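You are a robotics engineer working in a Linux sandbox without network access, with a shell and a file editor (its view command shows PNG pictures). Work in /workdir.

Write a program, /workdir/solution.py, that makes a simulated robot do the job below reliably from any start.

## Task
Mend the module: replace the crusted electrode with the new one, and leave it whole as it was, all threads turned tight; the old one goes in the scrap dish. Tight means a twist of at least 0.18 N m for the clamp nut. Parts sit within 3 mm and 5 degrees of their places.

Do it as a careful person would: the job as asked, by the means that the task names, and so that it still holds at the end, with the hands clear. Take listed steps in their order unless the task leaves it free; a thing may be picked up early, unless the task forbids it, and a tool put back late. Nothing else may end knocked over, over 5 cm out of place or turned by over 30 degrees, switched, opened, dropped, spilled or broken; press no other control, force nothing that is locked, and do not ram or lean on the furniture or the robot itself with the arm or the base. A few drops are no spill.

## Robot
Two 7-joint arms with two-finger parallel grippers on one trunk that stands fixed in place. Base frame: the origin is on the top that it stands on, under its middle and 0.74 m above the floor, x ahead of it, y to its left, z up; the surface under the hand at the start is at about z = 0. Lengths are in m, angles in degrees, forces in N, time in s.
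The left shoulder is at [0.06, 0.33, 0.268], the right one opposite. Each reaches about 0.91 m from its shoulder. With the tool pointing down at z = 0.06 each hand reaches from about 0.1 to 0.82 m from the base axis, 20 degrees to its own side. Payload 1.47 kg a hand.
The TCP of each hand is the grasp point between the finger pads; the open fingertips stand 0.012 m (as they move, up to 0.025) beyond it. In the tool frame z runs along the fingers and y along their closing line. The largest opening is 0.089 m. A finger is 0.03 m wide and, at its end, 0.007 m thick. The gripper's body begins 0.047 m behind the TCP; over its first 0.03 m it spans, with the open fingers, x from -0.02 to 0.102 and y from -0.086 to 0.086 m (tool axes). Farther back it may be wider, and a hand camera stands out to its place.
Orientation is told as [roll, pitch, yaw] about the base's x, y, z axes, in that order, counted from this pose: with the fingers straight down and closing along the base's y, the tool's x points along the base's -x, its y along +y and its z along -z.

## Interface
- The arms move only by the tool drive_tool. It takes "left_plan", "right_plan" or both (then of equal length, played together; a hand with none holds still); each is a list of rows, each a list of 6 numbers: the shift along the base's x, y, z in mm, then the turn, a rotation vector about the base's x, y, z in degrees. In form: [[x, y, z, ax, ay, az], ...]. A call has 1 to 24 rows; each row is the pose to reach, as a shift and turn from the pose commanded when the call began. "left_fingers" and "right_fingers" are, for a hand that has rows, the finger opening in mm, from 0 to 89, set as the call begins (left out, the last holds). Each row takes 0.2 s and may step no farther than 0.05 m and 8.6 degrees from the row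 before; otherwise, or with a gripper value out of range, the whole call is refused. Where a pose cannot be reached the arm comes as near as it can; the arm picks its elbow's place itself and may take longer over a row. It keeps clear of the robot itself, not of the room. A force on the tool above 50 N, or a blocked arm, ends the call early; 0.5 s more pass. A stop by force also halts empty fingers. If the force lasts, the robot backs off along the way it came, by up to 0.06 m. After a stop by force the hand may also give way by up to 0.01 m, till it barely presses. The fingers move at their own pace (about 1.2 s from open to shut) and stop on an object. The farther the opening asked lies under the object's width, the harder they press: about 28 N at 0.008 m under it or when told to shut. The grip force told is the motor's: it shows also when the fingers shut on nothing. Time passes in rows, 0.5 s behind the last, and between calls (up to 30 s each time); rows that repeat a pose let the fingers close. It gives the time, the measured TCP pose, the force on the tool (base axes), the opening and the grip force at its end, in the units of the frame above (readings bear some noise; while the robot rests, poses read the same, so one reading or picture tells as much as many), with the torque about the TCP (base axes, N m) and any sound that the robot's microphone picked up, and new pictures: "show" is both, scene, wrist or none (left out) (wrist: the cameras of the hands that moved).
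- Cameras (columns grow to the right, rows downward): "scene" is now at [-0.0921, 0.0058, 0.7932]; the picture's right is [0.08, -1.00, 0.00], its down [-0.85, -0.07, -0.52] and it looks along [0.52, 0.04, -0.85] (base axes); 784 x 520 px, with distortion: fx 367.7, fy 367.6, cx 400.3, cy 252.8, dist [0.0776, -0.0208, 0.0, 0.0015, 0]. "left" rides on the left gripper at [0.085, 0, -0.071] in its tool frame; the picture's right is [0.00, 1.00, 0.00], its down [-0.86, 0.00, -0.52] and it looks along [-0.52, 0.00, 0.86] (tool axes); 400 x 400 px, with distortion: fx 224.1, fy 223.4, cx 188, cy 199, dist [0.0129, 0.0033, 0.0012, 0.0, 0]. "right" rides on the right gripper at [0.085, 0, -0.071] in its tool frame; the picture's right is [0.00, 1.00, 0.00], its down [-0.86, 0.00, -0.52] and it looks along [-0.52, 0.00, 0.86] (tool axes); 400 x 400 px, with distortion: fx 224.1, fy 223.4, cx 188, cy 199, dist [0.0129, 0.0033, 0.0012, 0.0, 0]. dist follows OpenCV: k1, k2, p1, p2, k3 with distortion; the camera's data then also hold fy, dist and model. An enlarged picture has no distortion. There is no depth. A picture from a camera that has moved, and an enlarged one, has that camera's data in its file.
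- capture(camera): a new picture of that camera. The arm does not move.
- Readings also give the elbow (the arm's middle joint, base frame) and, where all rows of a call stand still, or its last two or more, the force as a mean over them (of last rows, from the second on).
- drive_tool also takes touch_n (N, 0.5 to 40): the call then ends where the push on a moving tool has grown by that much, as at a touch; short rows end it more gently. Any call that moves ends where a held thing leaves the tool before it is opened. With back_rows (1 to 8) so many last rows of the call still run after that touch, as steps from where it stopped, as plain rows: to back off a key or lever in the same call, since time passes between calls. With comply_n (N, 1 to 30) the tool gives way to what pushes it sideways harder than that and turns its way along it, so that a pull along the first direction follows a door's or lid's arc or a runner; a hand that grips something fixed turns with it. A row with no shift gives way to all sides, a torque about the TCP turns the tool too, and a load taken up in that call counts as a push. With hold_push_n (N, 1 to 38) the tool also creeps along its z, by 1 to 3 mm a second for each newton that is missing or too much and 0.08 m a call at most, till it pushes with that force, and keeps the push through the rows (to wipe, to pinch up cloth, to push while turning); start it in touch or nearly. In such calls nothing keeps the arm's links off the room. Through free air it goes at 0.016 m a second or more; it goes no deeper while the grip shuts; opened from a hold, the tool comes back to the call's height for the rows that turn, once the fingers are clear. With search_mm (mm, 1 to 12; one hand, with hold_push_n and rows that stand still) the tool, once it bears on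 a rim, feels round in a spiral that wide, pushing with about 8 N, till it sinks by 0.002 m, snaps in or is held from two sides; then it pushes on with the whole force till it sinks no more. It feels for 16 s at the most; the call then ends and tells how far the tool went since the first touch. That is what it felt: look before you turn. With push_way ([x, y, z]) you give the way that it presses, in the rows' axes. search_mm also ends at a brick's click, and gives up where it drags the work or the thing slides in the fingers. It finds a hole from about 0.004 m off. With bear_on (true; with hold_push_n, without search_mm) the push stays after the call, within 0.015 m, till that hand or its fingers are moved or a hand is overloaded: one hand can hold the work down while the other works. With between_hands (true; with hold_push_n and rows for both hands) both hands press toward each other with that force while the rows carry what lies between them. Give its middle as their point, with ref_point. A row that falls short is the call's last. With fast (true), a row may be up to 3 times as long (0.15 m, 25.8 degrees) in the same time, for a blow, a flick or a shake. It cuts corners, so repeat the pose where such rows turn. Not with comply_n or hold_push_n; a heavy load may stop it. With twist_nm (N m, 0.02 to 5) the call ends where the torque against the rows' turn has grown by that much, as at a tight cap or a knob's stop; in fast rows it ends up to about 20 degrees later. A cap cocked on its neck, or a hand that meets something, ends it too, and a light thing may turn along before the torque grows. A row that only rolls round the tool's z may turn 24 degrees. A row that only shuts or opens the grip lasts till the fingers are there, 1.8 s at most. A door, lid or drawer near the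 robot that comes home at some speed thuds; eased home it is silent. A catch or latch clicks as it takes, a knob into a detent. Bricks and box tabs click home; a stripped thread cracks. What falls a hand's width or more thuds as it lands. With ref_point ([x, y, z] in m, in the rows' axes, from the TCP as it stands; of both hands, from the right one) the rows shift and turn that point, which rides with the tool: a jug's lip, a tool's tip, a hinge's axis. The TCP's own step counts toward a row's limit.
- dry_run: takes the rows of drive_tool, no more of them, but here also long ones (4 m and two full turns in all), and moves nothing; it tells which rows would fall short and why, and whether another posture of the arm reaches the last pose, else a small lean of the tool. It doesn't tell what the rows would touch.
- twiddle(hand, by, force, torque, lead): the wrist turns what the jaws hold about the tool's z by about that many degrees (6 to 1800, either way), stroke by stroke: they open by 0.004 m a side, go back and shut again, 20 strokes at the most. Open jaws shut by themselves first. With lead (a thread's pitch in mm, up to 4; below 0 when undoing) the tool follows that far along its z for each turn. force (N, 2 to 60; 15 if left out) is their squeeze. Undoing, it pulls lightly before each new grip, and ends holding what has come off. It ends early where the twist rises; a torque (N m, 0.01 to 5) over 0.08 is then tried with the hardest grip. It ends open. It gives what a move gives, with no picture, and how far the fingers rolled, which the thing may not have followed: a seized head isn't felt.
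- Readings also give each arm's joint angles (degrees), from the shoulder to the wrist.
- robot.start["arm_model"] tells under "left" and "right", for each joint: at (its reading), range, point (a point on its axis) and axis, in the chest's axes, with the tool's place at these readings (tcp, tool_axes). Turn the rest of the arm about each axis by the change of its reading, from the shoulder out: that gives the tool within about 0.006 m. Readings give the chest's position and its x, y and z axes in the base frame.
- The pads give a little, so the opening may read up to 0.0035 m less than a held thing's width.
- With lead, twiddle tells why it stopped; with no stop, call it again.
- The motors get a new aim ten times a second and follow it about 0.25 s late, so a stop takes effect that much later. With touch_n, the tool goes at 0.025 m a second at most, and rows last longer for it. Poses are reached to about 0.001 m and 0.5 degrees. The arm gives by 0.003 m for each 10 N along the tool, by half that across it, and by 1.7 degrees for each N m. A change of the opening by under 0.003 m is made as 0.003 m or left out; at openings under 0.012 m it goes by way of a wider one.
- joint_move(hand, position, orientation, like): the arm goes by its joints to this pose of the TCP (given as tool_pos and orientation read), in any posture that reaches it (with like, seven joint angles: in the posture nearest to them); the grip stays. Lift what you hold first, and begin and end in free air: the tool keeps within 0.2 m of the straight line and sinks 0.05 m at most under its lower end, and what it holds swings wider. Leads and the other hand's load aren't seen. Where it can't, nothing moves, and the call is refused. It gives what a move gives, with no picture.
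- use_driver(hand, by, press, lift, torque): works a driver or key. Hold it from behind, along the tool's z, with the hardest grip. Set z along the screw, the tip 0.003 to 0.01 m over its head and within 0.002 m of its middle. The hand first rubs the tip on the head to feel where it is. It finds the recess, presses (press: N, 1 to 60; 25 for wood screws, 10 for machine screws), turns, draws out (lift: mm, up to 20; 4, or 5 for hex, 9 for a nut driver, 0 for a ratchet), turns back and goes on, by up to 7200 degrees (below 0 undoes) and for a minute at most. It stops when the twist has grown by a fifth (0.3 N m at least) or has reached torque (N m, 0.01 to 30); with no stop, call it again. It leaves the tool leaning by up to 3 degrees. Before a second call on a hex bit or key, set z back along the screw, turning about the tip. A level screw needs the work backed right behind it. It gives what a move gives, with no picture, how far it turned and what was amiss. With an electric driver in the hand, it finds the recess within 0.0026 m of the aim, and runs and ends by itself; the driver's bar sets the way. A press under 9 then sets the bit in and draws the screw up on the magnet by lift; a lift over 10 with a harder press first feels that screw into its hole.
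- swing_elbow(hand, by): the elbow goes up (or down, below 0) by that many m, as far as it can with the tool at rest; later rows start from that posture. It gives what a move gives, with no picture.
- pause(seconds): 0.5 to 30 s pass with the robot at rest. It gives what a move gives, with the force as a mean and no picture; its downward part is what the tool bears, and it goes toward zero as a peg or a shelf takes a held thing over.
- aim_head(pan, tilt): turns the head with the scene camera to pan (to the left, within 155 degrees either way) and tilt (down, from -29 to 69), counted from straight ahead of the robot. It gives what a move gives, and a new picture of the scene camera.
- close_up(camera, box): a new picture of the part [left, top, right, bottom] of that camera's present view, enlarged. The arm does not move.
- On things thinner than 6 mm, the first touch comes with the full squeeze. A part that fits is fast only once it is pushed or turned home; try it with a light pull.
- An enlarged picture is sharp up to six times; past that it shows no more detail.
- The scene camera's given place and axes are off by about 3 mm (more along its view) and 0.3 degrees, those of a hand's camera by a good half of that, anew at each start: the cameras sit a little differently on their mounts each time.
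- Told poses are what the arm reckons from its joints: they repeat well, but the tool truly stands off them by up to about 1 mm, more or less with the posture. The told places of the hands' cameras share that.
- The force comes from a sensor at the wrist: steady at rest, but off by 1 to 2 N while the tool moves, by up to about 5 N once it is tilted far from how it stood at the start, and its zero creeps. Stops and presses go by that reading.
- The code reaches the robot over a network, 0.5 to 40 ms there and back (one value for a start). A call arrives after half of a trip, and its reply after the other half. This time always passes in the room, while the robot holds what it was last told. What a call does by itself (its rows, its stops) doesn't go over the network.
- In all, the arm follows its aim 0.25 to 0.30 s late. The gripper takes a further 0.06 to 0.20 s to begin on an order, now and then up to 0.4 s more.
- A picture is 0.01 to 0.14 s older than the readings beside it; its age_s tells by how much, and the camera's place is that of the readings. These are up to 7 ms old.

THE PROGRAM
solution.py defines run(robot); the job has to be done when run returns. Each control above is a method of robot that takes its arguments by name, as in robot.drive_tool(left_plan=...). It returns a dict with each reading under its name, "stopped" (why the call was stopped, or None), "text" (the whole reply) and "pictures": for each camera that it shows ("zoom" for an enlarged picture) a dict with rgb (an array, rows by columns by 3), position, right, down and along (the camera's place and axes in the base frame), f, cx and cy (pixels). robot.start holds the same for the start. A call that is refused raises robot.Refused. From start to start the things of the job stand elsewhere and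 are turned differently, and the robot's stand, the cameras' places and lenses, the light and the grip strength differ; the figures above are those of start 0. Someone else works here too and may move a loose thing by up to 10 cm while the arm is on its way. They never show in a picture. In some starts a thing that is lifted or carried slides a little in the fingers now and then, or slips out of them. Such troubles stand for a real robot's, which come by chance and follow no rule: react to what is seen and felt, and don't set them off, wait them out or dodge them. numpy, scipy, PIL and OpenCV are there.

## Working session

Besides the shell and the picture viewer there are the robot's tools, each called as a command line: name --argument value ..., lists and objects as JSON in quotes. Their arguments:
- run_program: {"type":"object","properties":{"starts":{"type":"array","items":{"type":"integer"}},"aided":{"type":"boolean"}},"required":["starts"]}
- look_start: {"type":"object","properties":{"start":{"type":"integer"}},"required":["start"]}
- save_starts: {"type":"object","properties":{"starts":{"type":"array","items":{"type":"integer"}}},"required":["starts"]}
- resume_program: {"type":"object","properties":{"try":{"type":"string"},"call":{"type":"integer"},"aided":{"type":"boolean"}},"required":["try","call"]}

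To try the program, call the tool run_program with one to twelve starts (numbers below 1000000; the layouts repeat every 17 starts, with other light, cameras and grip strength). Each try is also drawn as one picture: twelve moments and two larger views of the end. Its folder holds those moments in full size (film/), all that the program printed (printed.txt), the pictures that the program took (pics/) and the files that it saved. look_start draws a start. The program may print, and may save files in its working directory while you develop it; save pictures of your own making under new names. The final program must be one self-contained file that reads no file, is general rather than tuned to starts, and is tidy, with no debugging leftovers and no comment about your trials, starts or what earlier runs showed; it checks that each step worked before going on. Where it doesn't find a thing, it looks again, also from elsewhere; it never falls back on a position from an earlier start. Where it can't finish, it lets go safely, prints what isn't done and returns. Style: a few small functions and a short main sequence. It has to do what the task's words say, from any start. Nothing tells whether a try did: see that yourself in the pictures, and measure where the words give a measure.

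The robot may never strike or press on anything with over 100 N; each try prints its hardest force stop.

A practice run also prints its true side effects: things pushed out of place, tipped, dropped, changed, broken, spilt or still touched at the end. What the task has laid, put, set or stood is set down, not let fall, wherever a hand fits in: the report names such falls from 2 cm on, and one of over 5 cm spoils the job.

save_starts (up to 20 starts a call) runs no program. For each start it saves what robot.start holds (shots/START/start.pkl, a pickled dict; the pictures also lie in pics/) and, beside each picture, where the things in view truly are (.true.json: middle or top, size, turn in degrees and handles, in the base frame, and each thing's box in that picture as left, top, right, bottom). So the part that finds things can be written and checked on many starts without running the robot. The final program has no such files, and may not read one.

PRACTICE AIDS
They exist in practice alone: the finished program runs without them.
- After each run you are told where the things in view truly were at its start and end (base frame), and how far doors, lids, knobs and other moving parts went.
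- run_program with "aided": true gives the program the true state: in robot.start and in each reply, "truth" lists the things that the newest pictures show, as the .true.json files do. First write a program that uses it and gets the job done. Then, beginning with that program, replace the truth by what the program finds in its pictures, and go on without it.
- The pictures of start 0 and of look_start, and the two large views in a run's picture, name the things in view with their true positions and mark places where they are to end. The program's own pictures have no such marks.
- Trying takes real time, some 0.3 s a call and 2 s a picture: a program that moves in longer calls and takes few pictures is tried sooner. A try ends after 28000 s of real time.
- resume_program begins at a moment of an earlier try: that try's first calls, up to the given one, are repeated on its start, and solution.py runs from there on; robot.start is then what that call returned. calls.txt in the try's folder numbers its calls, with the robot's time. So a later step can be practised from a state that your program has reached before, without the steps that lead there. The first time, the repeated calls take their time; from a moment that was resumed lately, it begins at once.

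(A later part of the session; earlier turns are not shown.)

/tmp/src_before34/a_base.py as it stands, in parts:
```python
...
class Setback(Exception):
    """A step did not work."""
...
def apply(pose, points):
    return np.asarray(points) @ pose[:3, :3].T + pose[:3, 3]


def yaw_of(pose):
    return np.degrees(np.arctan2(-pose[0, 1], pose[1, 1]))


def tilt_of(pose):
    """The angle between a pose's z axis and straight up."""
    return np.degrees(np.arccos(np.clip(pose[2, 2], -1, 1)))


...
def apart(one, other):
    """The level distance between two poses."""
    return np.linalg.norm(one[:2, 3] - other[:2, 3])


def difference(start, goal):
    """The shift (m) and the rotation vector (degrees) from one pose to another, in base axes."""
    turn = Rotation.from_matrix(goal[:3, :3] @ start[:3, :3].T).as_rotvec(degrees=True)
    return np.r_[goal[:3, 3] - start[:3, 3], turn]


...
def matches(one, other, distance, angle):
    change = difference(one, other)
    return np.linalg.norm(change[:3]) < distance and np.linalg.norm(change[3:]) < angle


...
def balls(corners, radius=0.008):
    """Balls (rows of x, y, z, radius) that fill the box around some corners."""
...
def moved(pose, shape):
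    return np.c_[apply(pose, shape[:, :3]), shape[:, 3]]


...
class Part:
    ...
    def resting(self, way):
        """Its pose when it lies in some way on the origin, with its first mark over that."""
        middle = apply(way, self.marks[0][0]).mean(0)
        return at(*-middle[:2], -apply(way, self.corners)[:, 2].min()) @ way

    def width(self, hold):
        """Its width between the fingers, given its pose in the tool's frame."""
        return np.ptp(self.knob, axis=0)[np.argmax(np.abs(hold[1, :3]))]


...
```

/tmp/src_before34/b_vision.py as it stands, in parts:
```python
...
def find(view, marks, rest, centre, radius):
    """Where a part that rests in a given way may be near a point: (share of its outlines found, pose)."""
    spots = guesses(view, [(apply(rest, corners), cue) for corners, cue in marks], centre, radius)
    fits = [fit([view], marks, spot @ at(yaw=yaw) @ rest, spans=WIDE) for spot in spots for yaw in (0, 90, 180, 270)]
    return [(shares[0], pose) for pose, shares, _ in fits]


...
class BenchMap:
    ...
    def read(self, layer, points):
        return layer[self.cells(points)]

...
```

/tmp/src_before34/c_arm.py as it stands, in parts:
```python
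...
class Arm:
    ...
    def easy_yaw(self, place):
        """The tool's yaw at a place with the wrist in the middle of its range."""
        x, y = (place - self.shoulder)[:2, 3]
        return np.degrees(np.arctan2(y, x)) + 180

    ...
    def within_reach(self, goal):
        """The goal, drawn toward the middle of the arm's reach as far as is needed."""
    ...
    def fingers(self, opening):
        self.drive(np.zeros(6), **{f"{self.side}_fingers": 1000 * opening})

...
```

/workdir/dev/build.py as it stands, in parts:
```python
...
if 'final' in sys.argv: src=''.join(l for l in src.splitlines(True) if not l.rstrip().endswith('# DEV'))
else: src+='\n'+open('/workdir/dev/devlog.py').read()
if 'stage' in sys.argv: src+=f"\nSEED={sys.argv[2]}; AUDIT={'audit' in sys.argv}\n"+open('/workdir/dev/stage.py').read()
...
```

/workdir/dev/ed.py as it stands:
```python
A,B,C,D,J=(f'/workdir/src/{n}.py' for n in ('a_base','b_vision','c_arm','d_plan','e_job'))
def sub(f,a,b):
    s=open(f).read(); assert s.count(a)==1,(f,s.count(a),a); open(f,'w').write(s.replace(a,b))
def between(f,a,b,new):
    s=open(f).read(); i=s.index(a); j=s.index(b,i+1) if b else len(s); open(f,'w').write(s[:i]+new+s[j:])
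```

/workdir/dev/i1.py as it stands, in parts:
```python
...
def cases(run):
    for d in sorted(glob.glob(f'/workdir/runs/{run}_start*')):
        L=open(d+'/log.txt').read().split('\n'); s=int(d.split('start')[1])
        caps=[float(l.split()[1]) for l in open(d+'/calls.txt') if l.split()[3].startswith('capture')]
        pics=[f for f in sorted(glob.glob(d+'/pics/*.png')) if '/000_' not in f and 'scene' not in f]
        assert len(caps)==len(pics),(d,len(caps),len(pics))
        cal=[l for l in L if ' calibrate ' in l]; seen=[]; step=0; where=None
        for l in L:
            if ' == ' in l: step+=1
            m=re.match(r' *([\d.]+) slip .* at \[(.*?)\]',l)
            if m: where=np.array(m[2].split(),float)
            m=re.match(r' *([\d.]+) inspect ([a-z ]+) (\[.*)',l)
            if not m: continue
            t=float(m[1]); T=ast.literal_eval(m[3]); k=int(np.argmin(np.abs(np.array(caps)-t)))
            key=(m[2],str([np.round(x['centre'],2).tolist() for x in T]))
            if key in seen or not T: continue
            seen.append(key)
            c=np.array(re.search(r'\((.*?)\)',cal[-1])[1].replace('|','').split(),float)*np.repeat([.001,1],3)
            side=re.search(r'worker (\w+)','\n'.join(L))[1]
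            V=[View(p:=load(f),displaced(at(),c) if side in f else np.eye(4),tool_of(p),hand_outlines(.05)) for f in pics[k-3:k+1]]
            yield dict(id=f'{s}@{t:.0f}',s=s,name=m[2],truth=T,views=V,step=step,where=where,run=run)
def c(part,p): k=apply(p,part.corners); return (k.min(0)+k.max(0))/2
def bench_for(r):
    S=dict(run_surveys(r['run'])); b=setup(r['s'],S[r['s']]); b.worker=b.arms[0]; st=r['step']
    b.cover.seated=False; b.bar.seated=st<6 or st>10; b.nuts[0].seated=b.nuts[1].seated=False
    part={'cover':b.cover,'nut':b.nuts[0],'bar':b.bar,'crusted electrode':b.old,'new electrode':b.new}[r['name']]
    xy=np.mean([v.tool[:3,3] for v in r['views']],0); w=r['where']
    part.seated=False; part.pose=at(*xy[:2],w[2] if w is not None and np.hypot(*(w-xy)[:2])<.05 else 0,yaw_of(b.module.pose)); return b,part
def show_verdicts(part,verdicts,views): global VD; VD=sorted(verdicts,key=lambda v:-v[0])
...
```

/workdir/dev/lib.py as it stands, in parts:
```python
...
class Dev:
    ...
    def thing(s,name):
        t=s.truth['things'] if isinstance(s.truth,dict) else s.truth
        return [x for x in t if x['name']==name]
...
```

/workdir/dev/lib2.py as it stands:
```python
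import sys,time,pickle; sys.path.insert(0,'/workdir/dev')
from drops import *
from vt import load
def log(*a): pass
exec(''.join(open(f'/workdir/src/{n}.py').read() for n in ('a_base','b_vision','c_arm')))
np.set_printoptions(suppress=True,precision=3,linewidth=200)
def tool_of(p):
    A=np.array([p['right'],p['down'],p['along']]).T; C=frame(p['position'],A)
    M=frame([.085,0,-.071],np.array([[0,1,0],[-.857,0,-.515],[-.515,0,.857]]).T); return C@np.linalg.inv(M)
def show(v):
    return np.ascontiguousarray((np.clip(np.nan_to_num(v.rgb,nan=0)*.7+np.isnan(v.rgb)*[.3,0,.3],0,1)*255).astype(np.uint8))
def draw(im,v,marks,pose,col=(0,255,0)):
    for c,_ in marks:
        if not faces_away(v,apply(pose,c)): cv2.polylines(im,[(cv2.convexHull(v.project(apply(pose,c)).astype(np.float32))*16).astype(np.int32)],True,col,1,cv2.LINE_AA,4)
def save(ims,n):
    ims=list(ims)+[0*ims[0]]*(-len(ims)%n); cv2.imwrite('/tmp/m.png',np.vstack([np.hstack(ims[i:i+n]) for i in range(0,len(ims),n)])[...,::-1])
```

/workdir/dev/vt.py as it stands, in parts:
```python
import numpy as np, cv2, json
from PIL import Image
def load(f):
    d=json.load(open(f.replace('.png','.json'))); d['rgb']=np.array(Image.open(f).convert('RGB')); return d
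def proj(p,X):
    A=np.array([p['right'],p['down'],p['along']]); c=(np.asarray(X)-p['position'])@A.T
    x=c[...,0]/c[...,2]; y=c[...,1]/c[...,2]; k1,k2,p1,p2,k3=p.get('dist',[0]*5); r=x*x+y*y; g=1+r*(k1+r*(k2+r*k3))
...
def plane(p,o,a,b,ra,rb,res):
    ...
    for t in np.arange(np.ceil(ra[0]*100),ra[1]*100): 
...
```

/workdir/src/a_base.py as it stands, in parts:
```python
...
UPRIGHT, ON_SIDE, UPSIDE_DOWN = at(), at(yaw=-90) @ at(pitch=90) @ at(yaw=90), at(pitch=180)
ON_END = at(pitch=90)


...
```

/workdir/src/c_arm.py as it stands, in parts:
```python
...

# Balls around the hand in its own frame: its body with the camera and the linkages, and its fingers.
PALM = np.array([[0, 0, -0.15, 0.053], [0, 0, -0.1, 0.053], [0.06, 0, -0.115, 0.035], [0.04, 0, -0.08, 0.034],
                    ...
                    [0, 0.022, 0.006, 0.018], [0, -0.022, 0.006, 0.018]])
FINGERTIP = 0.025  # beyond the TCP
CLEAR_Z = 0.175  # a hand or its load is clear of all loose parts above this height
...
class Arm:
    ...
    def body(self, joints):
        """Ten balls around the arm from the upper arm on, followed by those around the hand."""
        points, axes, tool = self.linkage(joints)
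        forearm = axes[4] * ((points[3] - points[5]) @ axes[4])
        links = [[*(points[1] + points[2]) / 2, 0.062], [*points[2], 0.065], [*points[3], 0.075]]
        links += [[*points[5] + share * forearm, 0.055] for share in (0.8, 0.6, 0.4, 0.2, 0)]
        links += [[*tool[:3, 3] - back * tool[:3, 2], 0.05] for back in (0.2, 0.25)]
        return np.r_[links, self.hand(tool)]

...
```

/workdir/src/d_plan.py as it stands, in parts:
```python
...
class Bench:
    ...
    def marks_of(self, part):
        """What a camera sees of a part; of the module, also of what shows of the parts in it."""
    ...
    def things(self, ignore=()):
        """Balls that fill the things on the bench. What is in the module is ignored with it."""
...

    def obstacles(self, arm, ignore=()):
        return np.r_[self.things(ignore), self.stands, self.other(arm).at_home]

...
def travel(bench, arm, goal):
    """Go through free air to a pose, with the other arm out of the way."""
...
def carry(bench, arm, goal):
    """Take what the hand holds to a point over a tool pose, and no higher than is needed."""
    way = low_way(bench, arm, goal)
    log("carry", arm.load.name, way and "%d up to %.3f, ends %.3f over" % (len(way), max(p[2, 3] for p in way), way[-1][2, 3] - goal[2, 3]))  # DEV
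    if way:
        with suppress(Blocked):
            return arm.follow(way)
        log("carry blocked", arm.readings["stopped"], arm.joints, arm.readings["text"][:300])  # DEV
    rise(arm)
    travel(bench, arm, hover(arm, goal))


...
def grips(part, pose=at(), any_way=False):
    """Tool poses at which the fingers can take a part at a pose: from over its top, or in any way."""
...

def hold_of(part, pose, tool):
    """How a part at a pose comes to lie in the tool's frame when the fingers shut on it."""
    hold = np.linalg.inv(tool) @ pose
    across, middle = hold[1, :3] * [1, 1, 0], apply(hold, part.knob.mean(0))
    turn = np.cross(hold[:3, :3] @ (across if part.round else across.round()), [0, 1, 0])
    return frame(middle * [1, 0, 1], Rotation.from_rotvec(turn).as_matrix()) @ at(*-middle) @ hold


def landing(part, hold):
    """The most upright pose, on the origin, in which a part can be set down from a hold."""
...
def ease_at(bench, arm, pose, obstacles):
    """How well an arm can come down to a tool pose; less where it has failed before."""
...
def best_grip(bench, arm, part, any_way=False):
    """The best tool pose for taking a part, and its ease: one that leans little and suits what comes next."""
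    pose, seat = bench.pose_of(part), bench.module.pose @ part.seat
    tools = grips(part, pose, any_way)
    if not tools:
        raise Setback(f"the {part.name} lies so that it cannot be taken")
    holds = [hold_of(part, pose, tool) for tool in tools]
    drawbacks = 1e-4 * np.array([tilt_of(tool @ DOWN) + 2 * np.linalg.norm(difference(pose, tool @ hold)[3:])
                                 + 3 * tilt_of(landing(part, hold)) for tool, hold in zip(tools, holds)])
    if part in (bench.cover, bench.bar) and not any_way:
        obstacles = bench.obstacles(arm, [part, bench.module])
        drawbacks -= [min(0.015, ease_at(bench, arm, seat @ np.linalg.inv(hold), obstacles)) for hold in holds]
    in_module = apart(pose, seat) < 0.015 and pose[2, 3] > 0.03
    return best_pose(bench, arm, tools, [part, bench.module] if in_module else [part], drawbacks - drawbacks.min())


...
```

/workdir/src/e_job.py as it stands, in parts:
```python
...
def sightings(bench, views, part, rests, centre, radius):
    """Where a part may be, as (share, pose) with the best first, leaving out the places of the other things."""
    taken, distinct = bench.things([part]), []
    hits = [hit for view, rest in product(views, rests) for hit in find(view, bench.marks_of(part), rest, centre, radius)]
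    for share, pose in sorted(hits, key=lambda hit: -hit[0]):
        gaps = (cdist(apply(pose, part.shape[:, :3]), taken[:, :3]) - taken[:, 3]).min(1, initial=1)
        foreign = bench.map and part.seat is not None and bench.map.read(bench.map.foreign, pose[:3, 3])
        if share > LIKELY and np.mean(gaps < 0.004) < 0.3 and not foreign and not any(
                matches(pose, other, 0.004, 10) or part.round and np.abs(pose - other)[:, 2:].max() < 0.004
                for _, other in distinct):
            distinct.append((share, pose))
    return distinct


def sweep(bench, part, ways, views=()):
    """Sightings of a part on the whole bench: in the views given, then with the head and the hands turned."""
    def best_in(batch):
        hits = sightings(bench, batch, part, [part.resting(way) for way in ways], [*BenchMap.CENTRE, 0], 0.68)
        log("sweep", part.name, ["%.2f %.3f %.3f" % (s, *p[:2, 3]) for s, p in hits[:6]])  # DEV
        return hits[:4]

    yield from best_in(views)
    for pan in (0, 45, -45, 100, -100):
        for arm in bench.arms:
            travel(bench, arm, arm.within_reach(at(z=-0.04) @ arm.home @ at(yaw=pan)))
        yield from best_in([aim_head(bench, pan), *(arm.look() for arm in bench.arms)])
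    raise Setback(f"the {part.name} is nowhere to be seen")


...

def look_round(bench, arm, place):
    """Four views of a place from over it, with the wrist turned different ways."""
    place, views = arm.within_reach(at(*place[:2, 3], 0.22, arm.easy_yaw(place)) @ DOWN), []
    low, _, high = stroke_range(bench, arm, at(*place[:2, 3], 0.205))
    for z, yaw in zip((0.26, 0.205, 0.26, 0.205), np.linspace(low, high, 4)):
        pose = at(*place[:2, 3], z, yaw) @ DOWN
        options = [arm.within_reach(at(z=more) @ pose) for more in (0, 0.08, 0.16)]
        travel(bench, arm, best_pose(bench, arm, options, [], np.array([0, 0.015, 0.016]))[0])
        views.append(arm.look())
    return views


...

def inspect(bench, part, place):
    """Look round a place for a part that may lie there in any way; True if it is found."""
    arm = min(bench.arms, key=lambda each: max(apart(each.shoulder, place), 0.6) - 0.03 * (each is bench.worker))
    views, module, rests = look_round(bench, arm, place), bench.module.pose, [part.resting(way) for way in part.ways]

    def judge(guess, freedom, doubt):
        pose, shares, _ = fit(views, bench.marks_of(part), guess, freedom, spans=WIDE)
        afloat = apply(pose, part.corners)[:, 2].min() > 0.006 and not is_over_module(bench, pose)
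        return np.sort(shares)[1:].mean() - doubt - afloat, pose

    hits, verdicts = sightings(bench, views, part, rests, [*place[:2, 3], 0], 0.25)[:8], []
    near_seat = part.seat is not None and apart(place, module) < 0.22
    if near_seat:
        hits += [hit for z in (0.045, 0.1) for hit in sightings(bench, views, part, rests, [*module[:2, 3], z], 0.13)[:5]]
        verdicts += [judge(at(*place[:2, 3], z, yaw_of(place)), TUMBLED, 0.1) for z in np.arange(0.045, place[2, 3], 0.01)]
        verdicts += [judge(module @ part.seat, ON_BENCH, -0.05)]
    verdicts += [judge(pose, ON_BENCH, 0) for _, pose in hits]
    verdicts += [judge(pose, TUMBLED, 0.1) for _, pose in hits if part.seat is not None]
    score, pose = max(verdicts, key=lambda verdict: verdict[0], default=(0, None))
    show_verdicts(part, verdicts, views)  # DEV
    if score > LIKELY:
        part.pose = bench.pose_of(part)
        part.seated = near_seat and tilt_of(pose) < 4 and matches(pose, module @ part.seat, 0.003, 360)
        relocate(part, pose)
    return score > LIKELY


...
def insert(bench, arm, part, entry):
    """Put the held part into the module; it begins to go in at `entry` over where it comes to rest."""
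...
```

```bash
cd /workdir && cat > /tmp/e2.py <<'EOF'
import sys; sys.path.insert(0,'/workdir/dev')
from ed import *
sub(A,'''ON_END = at(pitch=90)
''','''ON_END, ASLANT = at(pitch=90), at(yaw=-90) @ at(pitch=60) @ at(yaw=90)

# The module's base, plate, rack, outer electrodes and studs.
MODULE_SOLIDS = [box(0.24, 0.11, 0, 0.045), box(0.214, 0.05, 0.045, 0.051), box(0.148, 0.035, 0.051, 0.073),
                 *(box(0.022, 0.026, 0.053, 0.099, x) for x in (-0.056, 0.056)),
                 *(box(0.006, 0.006, 0.051, 0.121, x) for x in STUDS)]
''')
sub(D,'''    def obstacles(self, arm, ignore=()):''','''    def gaps_to_module(self, points, but):
        """How far some points lie outside the module and what is seated in it, but for one part."""
        inside = [apply(part.seat, part.corners) for part in self.parts + self.others if part.seated and part is not but]
        local = apply(np.linalg.inv(self.module.pose), points)
        beyond = [np.maximum(solid.min(0) - local, local - solid.max(0)) for solid in MODULE_SOLIDS + inside]
        return np.linalg.norm(np.maximum(beyond, 0), axis=2).min(0)

    def room_round(self, part, pose):
        """How far each ball of a part at a pose lies from the other things; below 0 if it is in one."""
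        points, taken = apply(pose, part.shape[:, :3]), self.things([part, self.module])
        gaps = (cdist(points, taken[:, :3]) - taken[:, 3]).min(1, initial=1) - 0.004
        return gaps if part is self.module else np.minimum(gaps, self.gaps_to_module(points, part) - 0.001)

    def obstacles(self, arm, ignore=()):''')
between(J,'''    taken, distinct = bench.things([part]), []''','''                matches(pose, other, 0.004, 10)''','''    hits = [hit for view, rest in product(views, rests) for hit in find(view, bench.marks_of(part), rest, centre, radius)]
    distinct = []
    for share, pose in sorted(hits, key=lambda hit: -hit[0]):
        foreign = bench.map and part.seat is not None and bench.map.read(bench.map.foreign, pose[:3, 3])
        if share > LIKELY and not foreign and np.mean(bench.room_round(part, pose) < 0) < 0.45 and not any(
''')
sub(J,'''            travel(bench, arm, arm.within_reach(at(z=-0.04) @ arm.home @ at(yaw=pan)))
''','''            with suppress(Blocked):
                travel(bench, arm, arm.within_reach(at(z=-0.04) @ arm.home @ at(yaw=pan)))
''')
between(J,'def look_round(bench, arm, place):','    low, _, high =','''def lookout(arm, place):
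    return at(*place[:2, 3], 0.22, arm.easy_yaw(place)) @ DOWN


def look_round(bench, arm, place):
    """Four views of a place from over it, with the wrist turned different ways."""
    place, views = arm.within_reach(lookout(arm, place)), []
''')
between(J,'def inspect(bench, part, place):','    score, pose = max(verdicts','''def inspect(bench, part, place):
    """Look round a place for a part that may lie there in any way; True if it is found."""
    def vantage(arm):
        ease = min(0.015, ease_at(bench, arm, lookout(arm, place), bench.obstacles(arm)))
        return ease - 0.1 * max(apart(arm.shoulder, place), 0.6) + 0.003 * (arm is bench.worker)

    def judge(guess, freedom, doubt):
        """How well the views show the part near a pose, which has to be supported and not inside another thing."""
        pose, shares, _ = fit(views, bench.marks_of(part), guess, freedom, MOUNT * (arm is not bench.worker), WIDE)
        room, flat = bench.room_round(part, pose), freedom is ON_BENCH and apply(pose, part.corners)[:, 2].min() < 0.006
        return np.sort(shares)[1:].mean() - doubt - (np.mean(room < 0) > 0.6 or not flat and room.min() > 0.01), pose

    arm, module = max(bench.arms, key=vantage), bench.module.pose
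    views, rests = look_round(bench, arm, place), [part.resting(way) for way in part.ways]
    hits, verdicts = sightings(bench, views, part, rests, [*place[:2, 3], 0], 0.25)[:8], []
    near_seat = part.seat is not None and apart(place, module) < 0.22
    if near_seat:
        for z in (0.045, 0.062, 0.103):
            hits += sightings(bench, views, part, rests + [part.resting(ASLANT)], [*module[:2, 3], z], 0.13)[:5]
        verdicts += [judge(at(*place[:2, 3], z, yaw_of(place)), TUMBLED, 0.1) for z in np.arange(0.045, place[2, 3], 0.01)]
        verdicts += [judge(module @ part.seat, ON_BENCH, -0.05)]
    verdicts += [judge(pose, ON_BENCH, 0) for _, pose in hits]
    verdicts += [judge(pose, TUMBLED, 0.1) for _, pose in hits if part.seat is not None]
''')
EOF
python3 /tmp/e2.py && cd dev && (timeout 550 python3 i1.py 030 all > /tmp/i030.txt 2>&1 & timeout 550 python3 i1.py 029 all > /tmp/i029.txt 2>&1; wait; cat /tmp/i030.txt /tmp/i029.txt)
```

```text
578@347 bar truth z 0.105 tilt 0 d 0.00| err [-0. -0. -0.] tilt 0 ['0.71/0/0', '0.63/0/1', '0.63/0/1', '0.62/0/1'] 65s
578@502 new ele truth z 0.023 tilt 0 d 0.04| err [-1. -0. -0.] tilt 0 ['0.81/0/1', '0.81/0/1', '0.34/90/21', '0.30/180/4'] 16s
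578@679 nut truth z 0.008 tilt 0 d 0.03| err [-0. -1. -0.] tilt 0 ['0.85/0/1', '-0.22/2/1'] 3s
578@1035 cover truth z 0.055 tilt 0 d 0.08| err [ 0.  0. -0.] tilt 0 ['0.82/0/0', '0.82/0/0', '0.26/0/266', '0.23/90/366'] 126s
579@395 crusted truth z 0.076 tilt 0 d 0.00| err [ 0.  0. -0.] tilt 0 ['0.77/0/0', '0.69/0/9', '0.69/0/9', '0.61/1/2'] 31s
579@507 crusted truth z 0.023 tilt 0 d 0.01| err [-1.  1. -0.] tilt 0 ['0.95/0/1', '0.95/0/1', '0.62/180/1', '0.62/180/1'] 12s
579@708 nut truth z 0.008 tilt 0 d 0.10| err [-1. -1. -0.] tilt 0 ['0.97/0/1', '0.94/0/107', '-0.11/1/4', '-0.15/1/107'] 3s
579@1083 cover truth z 0.055 tilt 0 d 0.00| err [-0.  1. -0.] tilt 0 ['0.83/0/1', '0.83/0/1', '-0.21/0/2', '-0.21/0/2'] 28s
581@298 nut truth z 0.008 tilt 0 d 0.13| err [-2. -0. -0.] tilt 0 ['0.85/0/2', '0.78/0/106', '0.25/90/7', '0.19/0/301'] 12s
581@382 crusted truth z 0.082 tilt 67 d 0.01| err [-1. -1.  3.] tilt 60 ['0.51/60/3', '0.44/76/2', '0.42/67/2', '0.34/90/7'] 31s
582@62 cover truth z 0.101 tilt 0 d 0.00| err [-1.  0. -1.] tilt 0 ['0.72/0/1', '0.69/0/1', '0.69/0/1', '0.58/0/1'] 129s
582@378 nut truth z 0.008 tilt 0 d 0.16| err [-1.  0. -0.] tilt 0 ['0.94/0/1', '0.72/2/198', '0.71/2/198', '0.71/2/198'] 12s
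582@528 crusted truth z 0.076 tilt 0 d 0.00| err [-1.  0.  0.] tilt 0 ['0.71/0/1', '0.59/5/1', '0.58/5/1', '0.57/4/1'] 30s
582@658 new ele truth z 0.023 tilt 0 d 0.00| err [ 0.  0. -0.] tilt 0 ['0.90/0/1', '0.90/0/1', '0.79/180/7', '0.79/180/7'] 16s
561@328 bar truth z 0.105 tilt 0 d 0.00| err [ 0. -0. -0.] tilt 0 ['0.70/0/0', '0.57/2/1', '0.57/2/1', '0.56/1/1'] 65s
561@1018 cover truth z 0.055 tilt 0 d 0.00| err [ 0. -1. -0.] tilt 0 ['0.58/0/1', '0.58/0/1', '0.27/0/141', '0.24/0/106'] 120s
562@394 crusted truth z 0.082 tilt 64 d 0.01| err [-0. -0.  3.] tilt 60 ['0.66/60/3', '0.65/60/3', '0.54/62/3', '0.52/63/3'] 31s
562@639 new ele truth z 0.027 tilt 0 d 0.43| none ['0.33/90/279', '0.24/86/277', '0.19/90/247', '0.16/0/203'] 45s
563@191 nut truth z 0.008 tilt 0 d 0.15| err [-0. -1. -0.] tilt 0 ['0.84/0/1', '0.33/90/220', '0.33/90/223', '0.31/90/226'] 13s
564@370 crusted truth z 0.011 tilt 90 d 0.32| none ['0.16/0/344', '-0.07/3/327', '-0.07/3/320', '-0.07/3/340'] 30s
564@507 crusted truth z 0.011 tilt 90 d 0.17| none ['0.27/90/167', '0.22/65/217', '0.18/0/290', '-0.69/60/201'] 29s
566@196 nut truth z 0.014 tilt 90 d 0.14| err [-1.  0. -0.] tilt 90 ['0.70/90/1', '0.68/90/1', '0.58/90/1', '0.35/90/170'] 13s
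566@369 nut truth z 0.014 tilt 90 d 0.21| err [ 3. -0. -0.] tilt 90 ['0.71/90/3', '0.71/90/3', '0.70/90/3', '0.56/90/358'] 13s
566@521 bar truth z 0.006 tilt 180 d 0.10| err [ 1. -0. -0.] tilt 0 ['0.79/0/1', '0.79/0/1', '0.74/4/2', '0.74/4/2'] 64s
566@733 nut truth z 0.014 tilt 90 d 0.01| err [ 0. -1. -0.] tilt 90 ['0.74/90/1', '0.60/90/2', '0.25/90/9', '0.23/90/211'] 11s
566@817 nut truth z 0.014 tilt 90 d 0.01| err [ 0. -1. -0.] tilt 90 ['0.77/90/1', '0.71/90/2', '0.21/90/245', '0.20/0/205'] 12s
566@924 nut truth z 0.014 tilt 90 d 0.01| err [ 0. -1. -0.] tilt 90 ['0.69/90/1', '0.60/90/2', '0.21/90/249', '0.19/90/261'] 12s
567@484 bar truth z 0.006 tilt 0 d 0.00| err [ 0.  0. -0.] tilt 0 ['0.72/0/0', '0.72/0/0', '-0.34/0/1', '-0.34/0/1'] 11s
567@607 nut truth z 0.008 tilt 0 d 0.00| err [ 0.  0. -0.] tilt 0 ['0.85/0/0', '0.16/90/285', '0.13/90/180', '0.11/0/187'] 11s
567@705 nut truth z 0.008 tilt 180 d 0.04| err [ 1.  1. -0.] tilt 0 ['0.81/0/1', '0.17/90/218', '0.16/0/243', '0.16/90/217'] 10s
567@771 nut truth z 0.008 tilt 0 d 0.01| err [ 1.  0. -0.] tilt 0 ['0.84/0/1', '0.21/90/241', '0.20/90/249', '0.19/90/249'] 3s
568@327 nut truth z 0.008 tilt 0 d 0.16| err [ 0.  0. -0.] tilt 0 ['0.90/0/1', '0.81/1/2', '0.77/0/267', '0.33/90/235'] 12s
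568@472 new ele truth z 0.011 tilt 90 d 0.06| err [-1. -1.  0.] tilt 90 ['0.80/90/1', '0.60/90/39', '0.57/90/2', '0.52/90/39'] 16s
569@470 bar truth z 0.006 tilt 0 d 0.00| err [ 0.  1. -0.] tilt 0 ['0.71/0/1', '0.71/0/1', '-0.34/2/1', '-0.34/2/1'] 13s
```

```bash
cd /workdir && cat > /tmp/e3.py <<'EOF'
import sys; sys.path.insert(0,'/workdir/dev')
from ed import *
between(J,'''    arm, module = max(bench.arms, key=vantage), bench.module.pose''','''    score, pose = max(verdicts''','''    arm, module = max(bench.arms, key=vantage), bench.module.pose
    views, verdicts, searches = look_round(bench, arm, place), [(0, None)], [(part.ways, [*place[:2, 3], 0], 0.25)]
    near_seat = part.seat is not None and apart(place, module) < 0.22
    if near_seat:
        verdicts += [judge(module @ part.seat, ON_BENCH, -0.05)]
        verdicts += [judge(at(*place[:2, 3], z, yaw_of(place)), TUMBLED, 0.1) for z in np.arange(0.045, place[2, 3], 0.01)]
        searches += [((*part.ways, ASLANT), [*module[:2, 3], z], 0.13) for z in (0.045, 0.062, 0.103)]
    for ways, centre, radius in searches:
        if max(score for score, _ in verdicts) < 0.68:
            for _, pose in sightings(bench, views, part, [part.resting(way) for way in ways], centre, radius)[:8]:
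                verdicts += [judge(pose, ON_BENCH, 0)] + [judge(pose, TUMBLED, 0.1)] * (part.seat is not None)
''')
sub(J,"score, pose = max(verdicts, key=lambda verdict: verdict[0], default=(0, None))","score, pose = max(verdicts, key=lambda verdict: verdict[0])")
sub(J,"show_verdicts(part, verdicts, views)","show_verdicts(part, verdicts[1:], views)")
EOF
python3 /tmp/e3.py && cd dev && (timeout 570 python3 i1.py 030 583 584 585 586 587 588 589 59 > /tmp/i030.txt 2>&1 & timeout 570 python3 i1.py 029 57 > /tmp/i029.txt 2>&1; wait; cat /tmp/i030.txt /tmp/i029.txt)
```

```text
583@64 cover truth z 0.101 tilt 0 d 0.00| err [ 0.  0. -1.] tilt 0 ['0.73/0/1', '0.60/0/1', '0.60/0/1'] 0s
583@262 nut truth z 0.125 tilt 60 d 0.01| err [1. 1. 0.] tilt 61 ['0.72/61/2', '0.71/61/2', '0.46/0/168', '0.27/60/7'] 11s
585@188 nut truth z 0.125 tilt 0 d 0.31| none ['0.22/90/266', '-0.77/90/267'] 3s
585@370 nut truth z 0.008 tilt 0 d 0.23| none ['0.38/0/183', '0.28/90/265', '0.28/0/177', '0.26/2/182'] 11s
585@466 crusted truth z 0.076 tilt 0 d 0.01| none ['0.32/0/1', '0.25/8/4', '0.25/8/4', '0.24/8/5'] 25s
585@571 crusted truth z 0.013 tilt 90 d 0.15| err [-122.  -86.   63.] tilt 0 ['0.58/0/162', '0.49/7/162', '0.49/7/162', '0.33/0/166'] 28s
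587@484 new ele truth z 0.023 tilt 0 d 0.01| err [ 0.  0. -0.] tilt 0 ['0.76/0/0', '0.76/0/0', '0.28/90/23', '0.26/90/24'] 16s
587@637 nut truth z 0.008 tilt 0 d 0.00| err [-0.  1. -0.] tilt 0 ['0.87/0/1', '0.85/0/141', '0.30/90/144', '0.07/0/319'] 3s
587@874 nut truth z 0.008 tilt 0 d 0.04| err [ 0.  1. -0.] tilt 0 ['0.87/0/1', '0.20/90/227', '0.15/90/261', '-0.15/2/2'] 3s
588@374 crusted truth z 0.076 tilt 0 d 0.00| err [-1. -0.  0.] tilt 0 ['0.76/0/1', '0.61/3/1', '0.61/2/1', '0.60/2/2'] 0s
588@467 crusted truth z 0.023 tilt 0 d 0.01| err [-1. -0. -0.] tilt 0 ['0.86/0/1', '0.86/0/1', '0.52/49/140', '0.43/168/136'] 12s
590@60 cover truth z 0.101 tilt 0 d 0.00| err [ 0. -0. -1.] tilt 0 ['0.72/0/1', '0.57/0/2', '0.57/0/1', '0.56/1/2'] 0s
590@369 nut truth z 0.125 tilt 0 d 0.00| err [ 0. -0. -1.] tilt 1 ['0.73/1/1', '0.72/1/1', '0.72/1/1', '0.71/1/1'] 0s
590@447 bar truth z 0.105 tilt 0 d 0.00| err [ 0.  0. -0.] tilt 0 ['0.77/0/1', '0.63/0/3', '0.60/0/1', '0.43/7/1'] 0s
590@549 crusted truth z 0.076 tilt 0 d 0.00| err [ 0.  0. -0.] tilt 0 ['0.79/0/0', '0.64/1/1', '0.63/1/1', '-0.38/2/3'] 0s
591@187 nut truth z 0.008 tilt 0 d 0.10| err [-2.  0. -0.] tilt 0 ['0.86/0/2', '0.31/0/246', '-0.01/4/133', '-0.01/3/133'] 3s
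591@402 crusted truth z 0.076 tilt 0 d 0.00| err [-1. -0. -0.] tilt 0 ['0.77/0/1', '0.63/5/1', '0.61/5/1', '0.61/5/1'] 0s
591@490 crusted truth z 0.023 tilt 0 d 0.00| err [-0. -1. -0.] tilt 0 ['0.92/0/1', '0.92/0/1', '0.30/90/24', '0.26/90/14'] 12s
591@588 new ele truth z 0.023 tilt 0 d 0.13| err [-1. -2. -0.] tilt 0 ['0.81/0/3', '0.81/0/3', '0.29/90/40', '0.27/180/27'] 17s
592@57 cover truth z 0.101 tilt 0 d 0.00| err [-0.  0. -1.] tilt 0 ['0.98/0/1', '0.74/4/8', '0.73/4/8', '0.73/4/8'] 0s
592@342 nut truth z 0.125 tilt 0 d 0.03| err [-0.  1. -6.] tilt 0 ['0.75/0/6', '0.03/7/38', '0.02/23/40', '0.01/3/43'] 0s
592@516 nut truth z 0.008 tilt 0 d 0.20| err [-0. -0. -0.] tilt 0 ['0.66/0/0', '0.39/0/231', '0.14/60/231', '0.11/90/215'] 11s
592@729 new ele truth z 0.013 tilt 90 d 0.55| err [ 546. -134.   10.] tilt 0 ['0.89/0/562', '0.89/0/562', '0.56/180/564', '0.56/180/564'] 14s
592@872 new ele truth z 0.011 tilt 90 d 0.04| err [ 8. -2. 12.] tilt 0 ['0.75/0/15', '0.75/0/15', '0.34/180/14', '0.34/180/14'] 15s
592@1000 new ele truth z 0.023 tilt 0 d 0.07| err [ 61.  17. -12.] tilt 90 ['0.67/90/64', '0.46/90/65', '0.44/90/103', '0.40/180/75'] 36s
592@1102 new ele truth z 0.011 tilt 90 d 0.02| err [-12.  29.  12.] tilt 0 ['0.74/0/33', '0.74/0/33', '0.20/180/56', '0.20/180/56'] 16s
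592@1202 new ele truth z 0.011 tilt 90 d 0.19| none ['0.34/90/261', '0.29/90/158', '0.29/90/173', '0.28/90/159'] 39s
592@1269 new ele truth z 0.011 tilt 90 d 0.02| err [-16.   3.   0.] tilt 90 ['0.67/90/16', '0.45/90/16', '0.44/90/32', '0.43/180/17'] 37s
592@1479 nut truth z 0.008 tilt 0 d 0.16| err [ 40. 219.  -0.] tilt 0 ['0.76/0/223', '0.59/0/0', '0.30/0/93', '0.13/0/312'] 3s
594@59 cover truth z 0.101 tilt 0 d 0.00| err [-0. -1. -3.] tilt 2 ['0.74/2/3', '0.73/2/2', '0.71/2/1', '0.69/2/3'] 0s
594@235 nut truth z 0.125 tilt 0 d 0.00| err [-0.  0. -0.] tilt 1 ['0.66/1/0', '0.66/7/1', '0.65/1/0', '0.65/1/0'] 12s
594@388 nut truth z 0.125 tilt 0 d 0.00| err [ 0. -0. -7.] tilt 1 ['0.71/1/7', '0.70/1/2', '0.70/1/0', '0.69/1/3'] 0s
594@498 bar truth z 0.051 tilt 0 d 0.04| err [-0. -0. -0.] tilt 0 ['0.80/0/0', '0.80/0/0', '0.68/6/1', '0.68/6/1'] 29s
570@348 bar truth z 0.105 tilt 0 d 0.00| err [ 0.  0. -0.] tilt 0 ['0.68/0/0', '0.58/0/1', '0.58/0/1', '0.58/0/1'] 0s
572@66 cover truth z 0.101 tilt 0 d 0.00| err [-1. -0. -1.] tilt 0 ['0.70/0/1', '0.53/0/1', '0.52/0/1', '0.52/0/1'] 0s
572@253 nut truth z 0.014 tilt 90 d 0.12| err [ 1. -2. -0.] tilt 90 ['0.57/90/2', '0.56/90/2', '0.50/90/4', '0.36/90/181'] 11s
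574@72 cover truth z 0.028 tilt 90 d 0.23| err [  13. -209.   -0.] tilt 90 ['0.59/90/210', '0.53/0/274', '0.53/0/274', '0.53/0/274'] 117s
574@331 cover truth z 0.028 tilt 90 d 0.06| err [-8. -6. -0.] tilt 90 ['0.66/90/9', '0.43/90/101', '-0.38/90/9', '-0.55/96/101'] 25s
576@314 nut truth z 0.008 tilt 0 d 0.13| err [-1. -0. -0.] tilt 0 ['0.83/0/1', '0.20/90/241', '0.14/0/226', '0.05/30/156'] 3s
```

```bash
cd /workdir && ls runs/030_start592/pics | tail -4 && sed -i "s#pics=\[f for f in sorted(glob.glob(d+'/pics/\*.png'))#pics=[f for f in sorted(glob.glob(d+'/pics/*.png'),key=lambda f:int(f.split('/')[-1].split('_')[0]))#" dev/i1.py && cd dev && (timeout 570 python3 i1.py 030 585 > /tmp/i030.txt 2>&1 & timeout 570 python3 i1.py 030 592 > /tmp/i029.txt 2>&1; wait; cat /tmp/i030.txt /tmp/i029.txt)
```

```text
995_left.json
995_left.png
997_left.json
997_left.png
585@188 nut truth z 0.125 tilt 0 d 0.00| err [ 0.  0. -0.] tilt 3 ['0.68/3/1', '0.67/1/1', '0.67/1/1', '0.66/1/1'] 13s
585@370 nut truth z 0.008 tilt 0 d 0.15| err [ 2.  2. -0.] tilt 0 ['0.85/0/2', '0.81/0/149', '0.10/0/191', '0.00/1/155'] 4s
585@466 crusted truth z 0.076 tilt 0 d 0.00| err [ 1. -1.  0.] tilt 0 ['0.65/0/1', '0.56/3/2', '0.56/3/2', '0.55/4/2'] 30s
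585@571 crusted truth z 0.013 tilt 90 d 0.01| err [1. 0. 0.] tilt 90 ['0.59/90/1', '0.58/90/1', '0.54/175/146', '0.54/175/146'] 29s
592@57 cover truth z 0.101 tilt 0 d 0.00| err [-0.  0. -1.] tilt 0 ['0.98/0/1', '0.74/4/8', '0.73/4/8', '0.73/4/8'] 0s
592@342 nut truth z 0.008 tilt 0 d 0.20| err [-0. -0. -0.] tilt 0 ['0.91/0/0', '0.66/1/232', '0.65/1/232', '0.64/0/232'] 3s
592@516 nut truth z 0.008 tilt 0 d 0.20| err [-0. -0. -0.] tilt 0 ['0.95/0/0', '0.64/2/231', '0.63/2/231', '0.63/1/231'] 3s
592@729 new ele truth z 0.013 tilt 90 d 0.03| err [-0. -0. -0.] tilt 90 ['0.76/90/0', '0.56/90/39', '0.56/90/39', '0.49/90/2'] 17s
592@872 new ele truth z 0.011 tilt 90 d 0.05| err [-0.  0.  0.] tilt 90 ['0.82/90/1', '0.60/90/2', '0.49/90/40', '0.38/90/40'] 17s
592@1000 new ele truth z 0.023 tilt 0 d 0.04| err [-0. -0. -0.] tilt 0 ['0.91/0/0', '0.91/0/0', '0.46/180/0', '0.46/180/0'] 17s
592@1102 new ele truth z 0.011 tilt 90 d 0.01| err [0. 1. 0.] tilt 90 ['0.69/90/1', '0.69/90/1', '0.68/90/1', '0.59/90/2'] 17s
592@1202 new ele truth z 0.011 tilt 90 d 0.02| err [-1.  1.  0.] tilt 90 ['0.62/90/1', '0.58/90/2', '0.44/90/39', '0.43/90/38'] 43s
592@1269 new ele truth z 0.011 tilt 90 d 0.03| err [-1.  1.  0.] tilt 90 ['0.69/90/1', '0.60/90/2', '0.50/90/39', '0.48/90/38'] 17s
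592@1479 nut truth z 0.008 tilt 0 d 0.04| err [-1.  0. -0.] tilt 0 ['0.91/0/1', '0.90/0/94', '-0.18/1/1', '-0.19/4/94'] 3s
```

```bash
cd /workdir && cat > /tmp/e4.py <<'EOF'
import sys; sys.path.insert(0,'/workdir/dev')
from ed import *
sub(D,'''def hold_of(part, pose, tool):''','''def cramped_grips(bench, part, tools):
    """Of some grips on a loose part, those for which the module leaves room, shifted as little as that takes."""
    for tool in tools:
        half, level = part.width(np.linalg.inv(tool) @ part.pose) / 2, np.cross(tool[:3, 1], [0, 0, 1])
        finger = balls(box(0.032, 0.018, -0.02, FINGERTIP), 0.002) + [0, half + 0.011, 0, 0]
        hand, length = np.r_[finger, finger * [1, -1, 1, 1], PALM, WRIST], np.ptp(apply(part.pose, part.knob) @ level)
        for aside, up in product((0, 0.25, -0.25, 0.45, -0.45), (0, 0.006)):
            shifted = at(*aside * length * level[:2], up) @ tool
            if (bench.gaps_to_module(apply(shifted, hand[:, :3]), part) > hand[:, 3]).all():
                yield shifted
                break


def hold_of(part, pose, tool):''')
sub(D,'''    if not tools:
        raise Setback(f"the {part.name} lies so that it cannot be taken")
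''','''    if not tools:
        raise Setback(f"the {part.name} lies so that it cannot be taken")
    by_module = any_way and bench.gaps_to_module(apply(pose, part.corners), part).min() < 0.03
    cramped = list(cramped_grips(bench, part, tools)) if by_module else []
    tools = cramped or tools
''')
sub(D,"[part, bench.module] if in_module else [part]","[part, bench.module] if in_module or cramped else [part]")
sub(C,'''FINGERTIP = 0.025''','''WRIST = np.array([[0, 0, -0.2, 0.05], [0, 0, -0.25, 0.05]])
FINGERTIP = 0.025''')
sub(C,'''        links += [[*tool[:3, 3] - back * tool[:3, 2], 0.05] for back in (0.2, 0.25)]
        return np.r_[links, self.hand(tool)]''','''        return np.r_[links, moved(tool, WRIST), self.hand(tool)]''')
sub(C,"its body with the camera and the linkages, and its fingers.","its body with the camera and the linkages, its fingers, the wrist.")
EOF
python3 /tmp/e4.py && cd dev && cat > g1.py <<'EOF'
"""offline: grips chosen for on-module cases"""
from i1 import *
for run,ids in (('030',('581@382','583@262','594@498','590@369','594@59')),('029',('562@394',))):
  for r in cases(run):
    if r['id'] not in ids: continue
    b,part=bench_for(r); off.look_round=lambda *a: r['views']; inspect(b,part,part.pose)
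    if part is b.old:
        x=(np.linalg.inv(b.module.pose)@part.pose)[0,3]
        if x>0:
            for e in (b.old,b.new,*b.others): e.seat=at(-2*e.seat[0,3])@e.seat
    part.seated=False; M=np.linalg.inv(b.module.pose); t0=time.time()
    print(r['id'],part.name,'in module frame',c(part,M@part.pose),'tilt %.0f yaw %.0f'%(tilt_of(part.pose),yaw_of(M@part.pose)),'overlap %.2f'%np.mean(b.room_round(part,part.pose)<0))
    G=grips(part,part.pose,True); K=list(cramped_grips(b,part,G)); print('  grips',len(G),'cramped',len(K))
    for a in b.arms:
        T,e=best_grip(b,a,part,True); h=hold_of(part,part.pose,T)
        print('  ',a.side,'ease %.3f lean %.0f'%(e,tilt_of(T@DOWN)),'tcp',(M@T)[:3,3],'closing',(M@T)[:3,1].round(2),'knob in tool',apply(h,part.knob.mean(0)),'landing tilt %.0f'%tilt_of(landing(part,h)),'%.1fs'%(time.time()-t0))
EOF
timeout 570 python3 g1.py
```

```text
581@382 crusted electrode in module frame [-0.028 -0.004  0.085] tilt 60 yaw -1 overlap 0.17
  grips 14 cramped 8
   left ease 0.025 lean 0 tcp [-0.028 -0.037  0.105] closing [-1.    0.02  0.  ] knob in tool [-0.023 -0.     0.014] landing tilt 0 0.1s
   right ease 0.025 lean 0 tcp [-0.028 -0.037  0.105] closing [-1.    0.02  0.  ] knob in tool [-0.023 -0.     0.014] landing tilt 0 0.2s
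583@262 nut in module frame [ 0.08  -0.001  0.125] tilt 61 yaw -88 overlap 0.00
  grips 38 cramped 23
   left ease 0.025 lean 1 tcp [ 0.069 -0.002  0.141] closing [-0.05  1.    0.01] knob in tool [-0.011 -0.     0.017] landing tilt 0 0.3s
   right ease 0.015 lean 26 tcp [0.068 0.002 0.146] closing [-0.29  0.86 -0.43] knob in tool [-0.012  0.     0.022] landing tilt 0 0.5s
590@369 nut in module frame [ 0.089 -0.001  0.124] tilt 1 yaw -2 overlap 0.00
  grips 108 cramped 106
   left ease 0.023 lean 21 tcp [0.091 0.003 0.146] closing [-0.85  0.53 -0.01] knob in tool [-0.004  0.     0.021] landing tilt 0 0.6s
   right ease 0.023 lean 20 tcp [ 0.086 -0.     0.147] closing [-0.04 -1.    0.02] knob in tool [-0.004  0.     0.021] landing tilt 0 1.1s
594@59 cover in module frame [-0.    -0.001  0.098] tilt 2 yaw -0 overlap 0.33
  grips 34 cramped 34
   left ease 0.025 lean 2 tcp [-0.001  0.001  0.163] closing [ 1.   -0.    0.01] knob in tool [ 0.    -0.     0.017] landing tilt 0 0.2s
   right ease 0.025 lean 2 tcp [-0.001  0.001  0.163] closing [-1.    0.   -0.01] knob in tool [-0.     0.     0.017] landing tilt 0 0.5s
594@498 bar in module frame [-0.001 -0.041  0.051] tilt 0 yaw -3 overlap 0.00
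  grips 18 cramped 0
   left ease -0.066 lean 20 tcp [-0.005 -0.041  0.075] closing [-0.06 -1.    0.  ] knob in tool [-0.005 -0.     0.023] landing tilt 0 0.2s
   right ease -0.066 lean 20 tcp [-0.005 -0.041  0.075] closing [-0.06 -1.    0.  ] knob in tool [-0.005 -0.     0.023] landing tilt 0 0.3s
562@394 crusted electrode in module frame [-0.027 -0.007  0.085] tilt 60 yaw 1 overlap 0.17
  grips 14 cramped 12
   left ease -0.013 lean 30 tcp [-0.027 -0.03   0.107] closing [-1.   -0.01 -0.  ] knob in tool [-0.019  0.     0.008] landing tilt 90 0.2s
   right ease 0.025 lean 0 tcp [-0.027 -0.033  0.105] closing [-1.   -0.01 -0.  ] knob in tool [-0.016 -0.     0.014] landing tilt 0 0.3s
```

```bash
cd /workdir && cat > /tmp/e5.py <<'EOF'
import sys; sys.path.insert(0,'/workdir/dev')
from ed import *
sub(D,"product((0, 0.25, -0.25, 0.45, -0.45), (0, 0.006))","product(sorted(np.linspace(-0.48, 0.48, 11), key=abs), (0, 0.006))")
sub(D,'''    drawbacks = 1e-4 * np.array([tilt_of(tool @ DOWN) + 2 * np.linalg.norm(difference(pose, tool @ hold)[3:])
                                 + 3 * tilt_of(landing(part, hold)) for tool, hold in zip(tools, holds)])
''','''    drawbacks = 1e-4 * np.array([tilt_of(tool @ DOWN) + 2 * np.linalg.norm(difference(pose, tool @ hold)[3:])
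                                 + 3 * tilt_of(landing(part, hold)) + 2000 * abs(apply(hold, part.knob.mean(0))[0])
                                 for tool, hold in zip(tools, holds)])
''')
EOF
python3 /tmp/e5.py && cd dev && timeout 570 python3 g1.py; grep -n "def best_grip" -A24 ../src/d_plan.py
```

```text
581@382 crusted electrode in module frame [-0.028 -0.004  0.085] tilt 60 yaw -1 overlap 0.17
  grips 14 cramped 10
   left ease 0.025 lean 0 tcp [-0.028 -0.031  0.105] closing [-1.    0.02  0.  ] knob in tool [-0.017 -0.     0.014] landing tilt 0 0.2s
   right ease 0.025 lean 0 tcp [-0.028 -0.031  0.105] closing [-1.    0.02  0.  ] knob in tool [-0.017 -0.     0.014] landing tilt 0 0.4s
583@262 nut in module frame [ 0.08  -0.001  0.125] tilt 61 yaw -88 overlap 0.00
  grips 38 cramped 23
   left ease 0.025 lean 1 tcp [ 0.069 -0.002  0.141] closing [-0.05  1.    0.01] knob in tool [-0.011 -0.     0.017] landing tilt 0 0.5s
   right ease 0.015 lean 26 tcp [0.068 0.002 0.146] closing [-0.29  0.86 -0.43] knob in tool [-0.012  0.     0.022] landing tilt 0 0.7s
590@369 nut in module frame [ 0.089 -0.001  0.124] tilt 1 yaw -2 overlap 0.00
  grips 108 cramped 106
   left ease 0.022 lean 21 tcp [0.091 0.003 0.146] closing [-0.85  0.53 -0.01] knob in tool [-0.004  0.     0.021] landing tilt 0 0.6s
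   right ease 0.022 lean 20 tcp [ 0.086 -0.     0.147] closing [-0.04 -1.    0.02] knob in tool [-0.004  0.     0.021] landing tilt 0 1.0s
594@59 cover in module frame [-0.    -0.001  0.098] tilt 2 yaw -0 overlap 0.33
  grips 34 cramped 34
   left ease 0.025 lean 2 tcp [-0.001  0.001  0.163] closing [ 1.   -0.    0.01] knob in tool [ 0.    -0.     0.017] landing tilt 0 0.2s
   right ease 0.025 lean 2 tcp [-0.001  0.001  0.163] closing [-1.    0.   -0.01] knob in tool [-0.     0.     0.017] landing tilt 0 0.4s
594@498 bar in module frame [-0.001 -0.041  0.051] tilt 0 yaw -3 overlap 0.00
  grips 18 cramped 15
   left ease 0.025 lean 60 tcp [-0.106 -0.035  0.077] closing [-0.06 -1.    0.  ] knob in tool [0.03  0.    0.104] landing tilt 0 0.4s
   right ease 0.025 lean 60 tcp [-0.106 -0.035  0.077] closing [-0.06 -1.    0.  ] knob in tool [0.03  0.    0.104] landing tilt 0 0.6s
562@394 crusted electrode in module frame [-0.027 -0.007  0.085] tilt 60 yaw 1 overlap 0.17
  grips 14 cramped 12
   left ease -0.014 lean 30 tcp [-0.027 -0.031  0.101] closing [-1.   -0.01 -0.  ] knob in tool [-0.017  0.     0.002] landing tilt 90 0.3s
   right ease 0.025 lean 0 tcp [-0.027 -0.031  0.105] closing [-1.   -0.01 -0.  ] knob in tool [-0.014 -0.     0.014] landing tilt 0 0.4s
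250:def best_grip(bench, arm, part, any_way=False):
251-    """The best tool pose for taking a part, and its ease: one that leans little and suits what comes next."""
252-    pose, seat = bench.pose_of(part), bench.module.pose @ part.seat
253-    tools = grips(part, pose, any_way)
254-    if not tools:
255-        raise Setback(f"the {part.name} lies so that it cannot be taken")
256-    by_module = any_way and bench.gaps_to_module(apply(pose, part.corners), part).min() < 0.03
257-    cramped = list(cramped_grips(bench, part, tools)) if by_module else []
258-    tools = cramped or tools
259-    holds = [hold_of(part, pose, tool) for tool in tools]
260-    drawbacks = 1e-4 * np.array([tilt_of(tool @ DOWN) + 2 * np.linalg.norm(difference(pose, tool @ hold)[3:])
261-                                 + 3 * tilt_of(landing(part, hold)) + 2000 * abs(apply(hold, part.knob.mean(0))[0])
262-                                 for tool, hold in zip(tools, holds)])
263-    if part in (bench.cover, bench.bar) and not any_way:
264-        obstacles = bench.obstacles(arm, [part, bench.module])
265-        drawbacks -= [min(0.015, ease_at(bench, arm, seat @ np.linalg.inv(hold), obstacles)) for hold in holds]
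266-    in_module = apart(pose, seat) < 0.015 and pose[2, 3] > 0.03
267-    return best_pose(bench, arm, tools, [part, bench.module] if in_module or cramped else [part], drawbacks - drawbacks.min())
268-
269-
270-def stroke_range(bench, arm, place):
271-    """Tool yaws (low, middle, high) through which the hand can turn at a place; it sets out from the middle."""
272-    obstacles = bench.obstacles(arm, [bench.module])
273-
274-    def farthest(middle, step, least):
```

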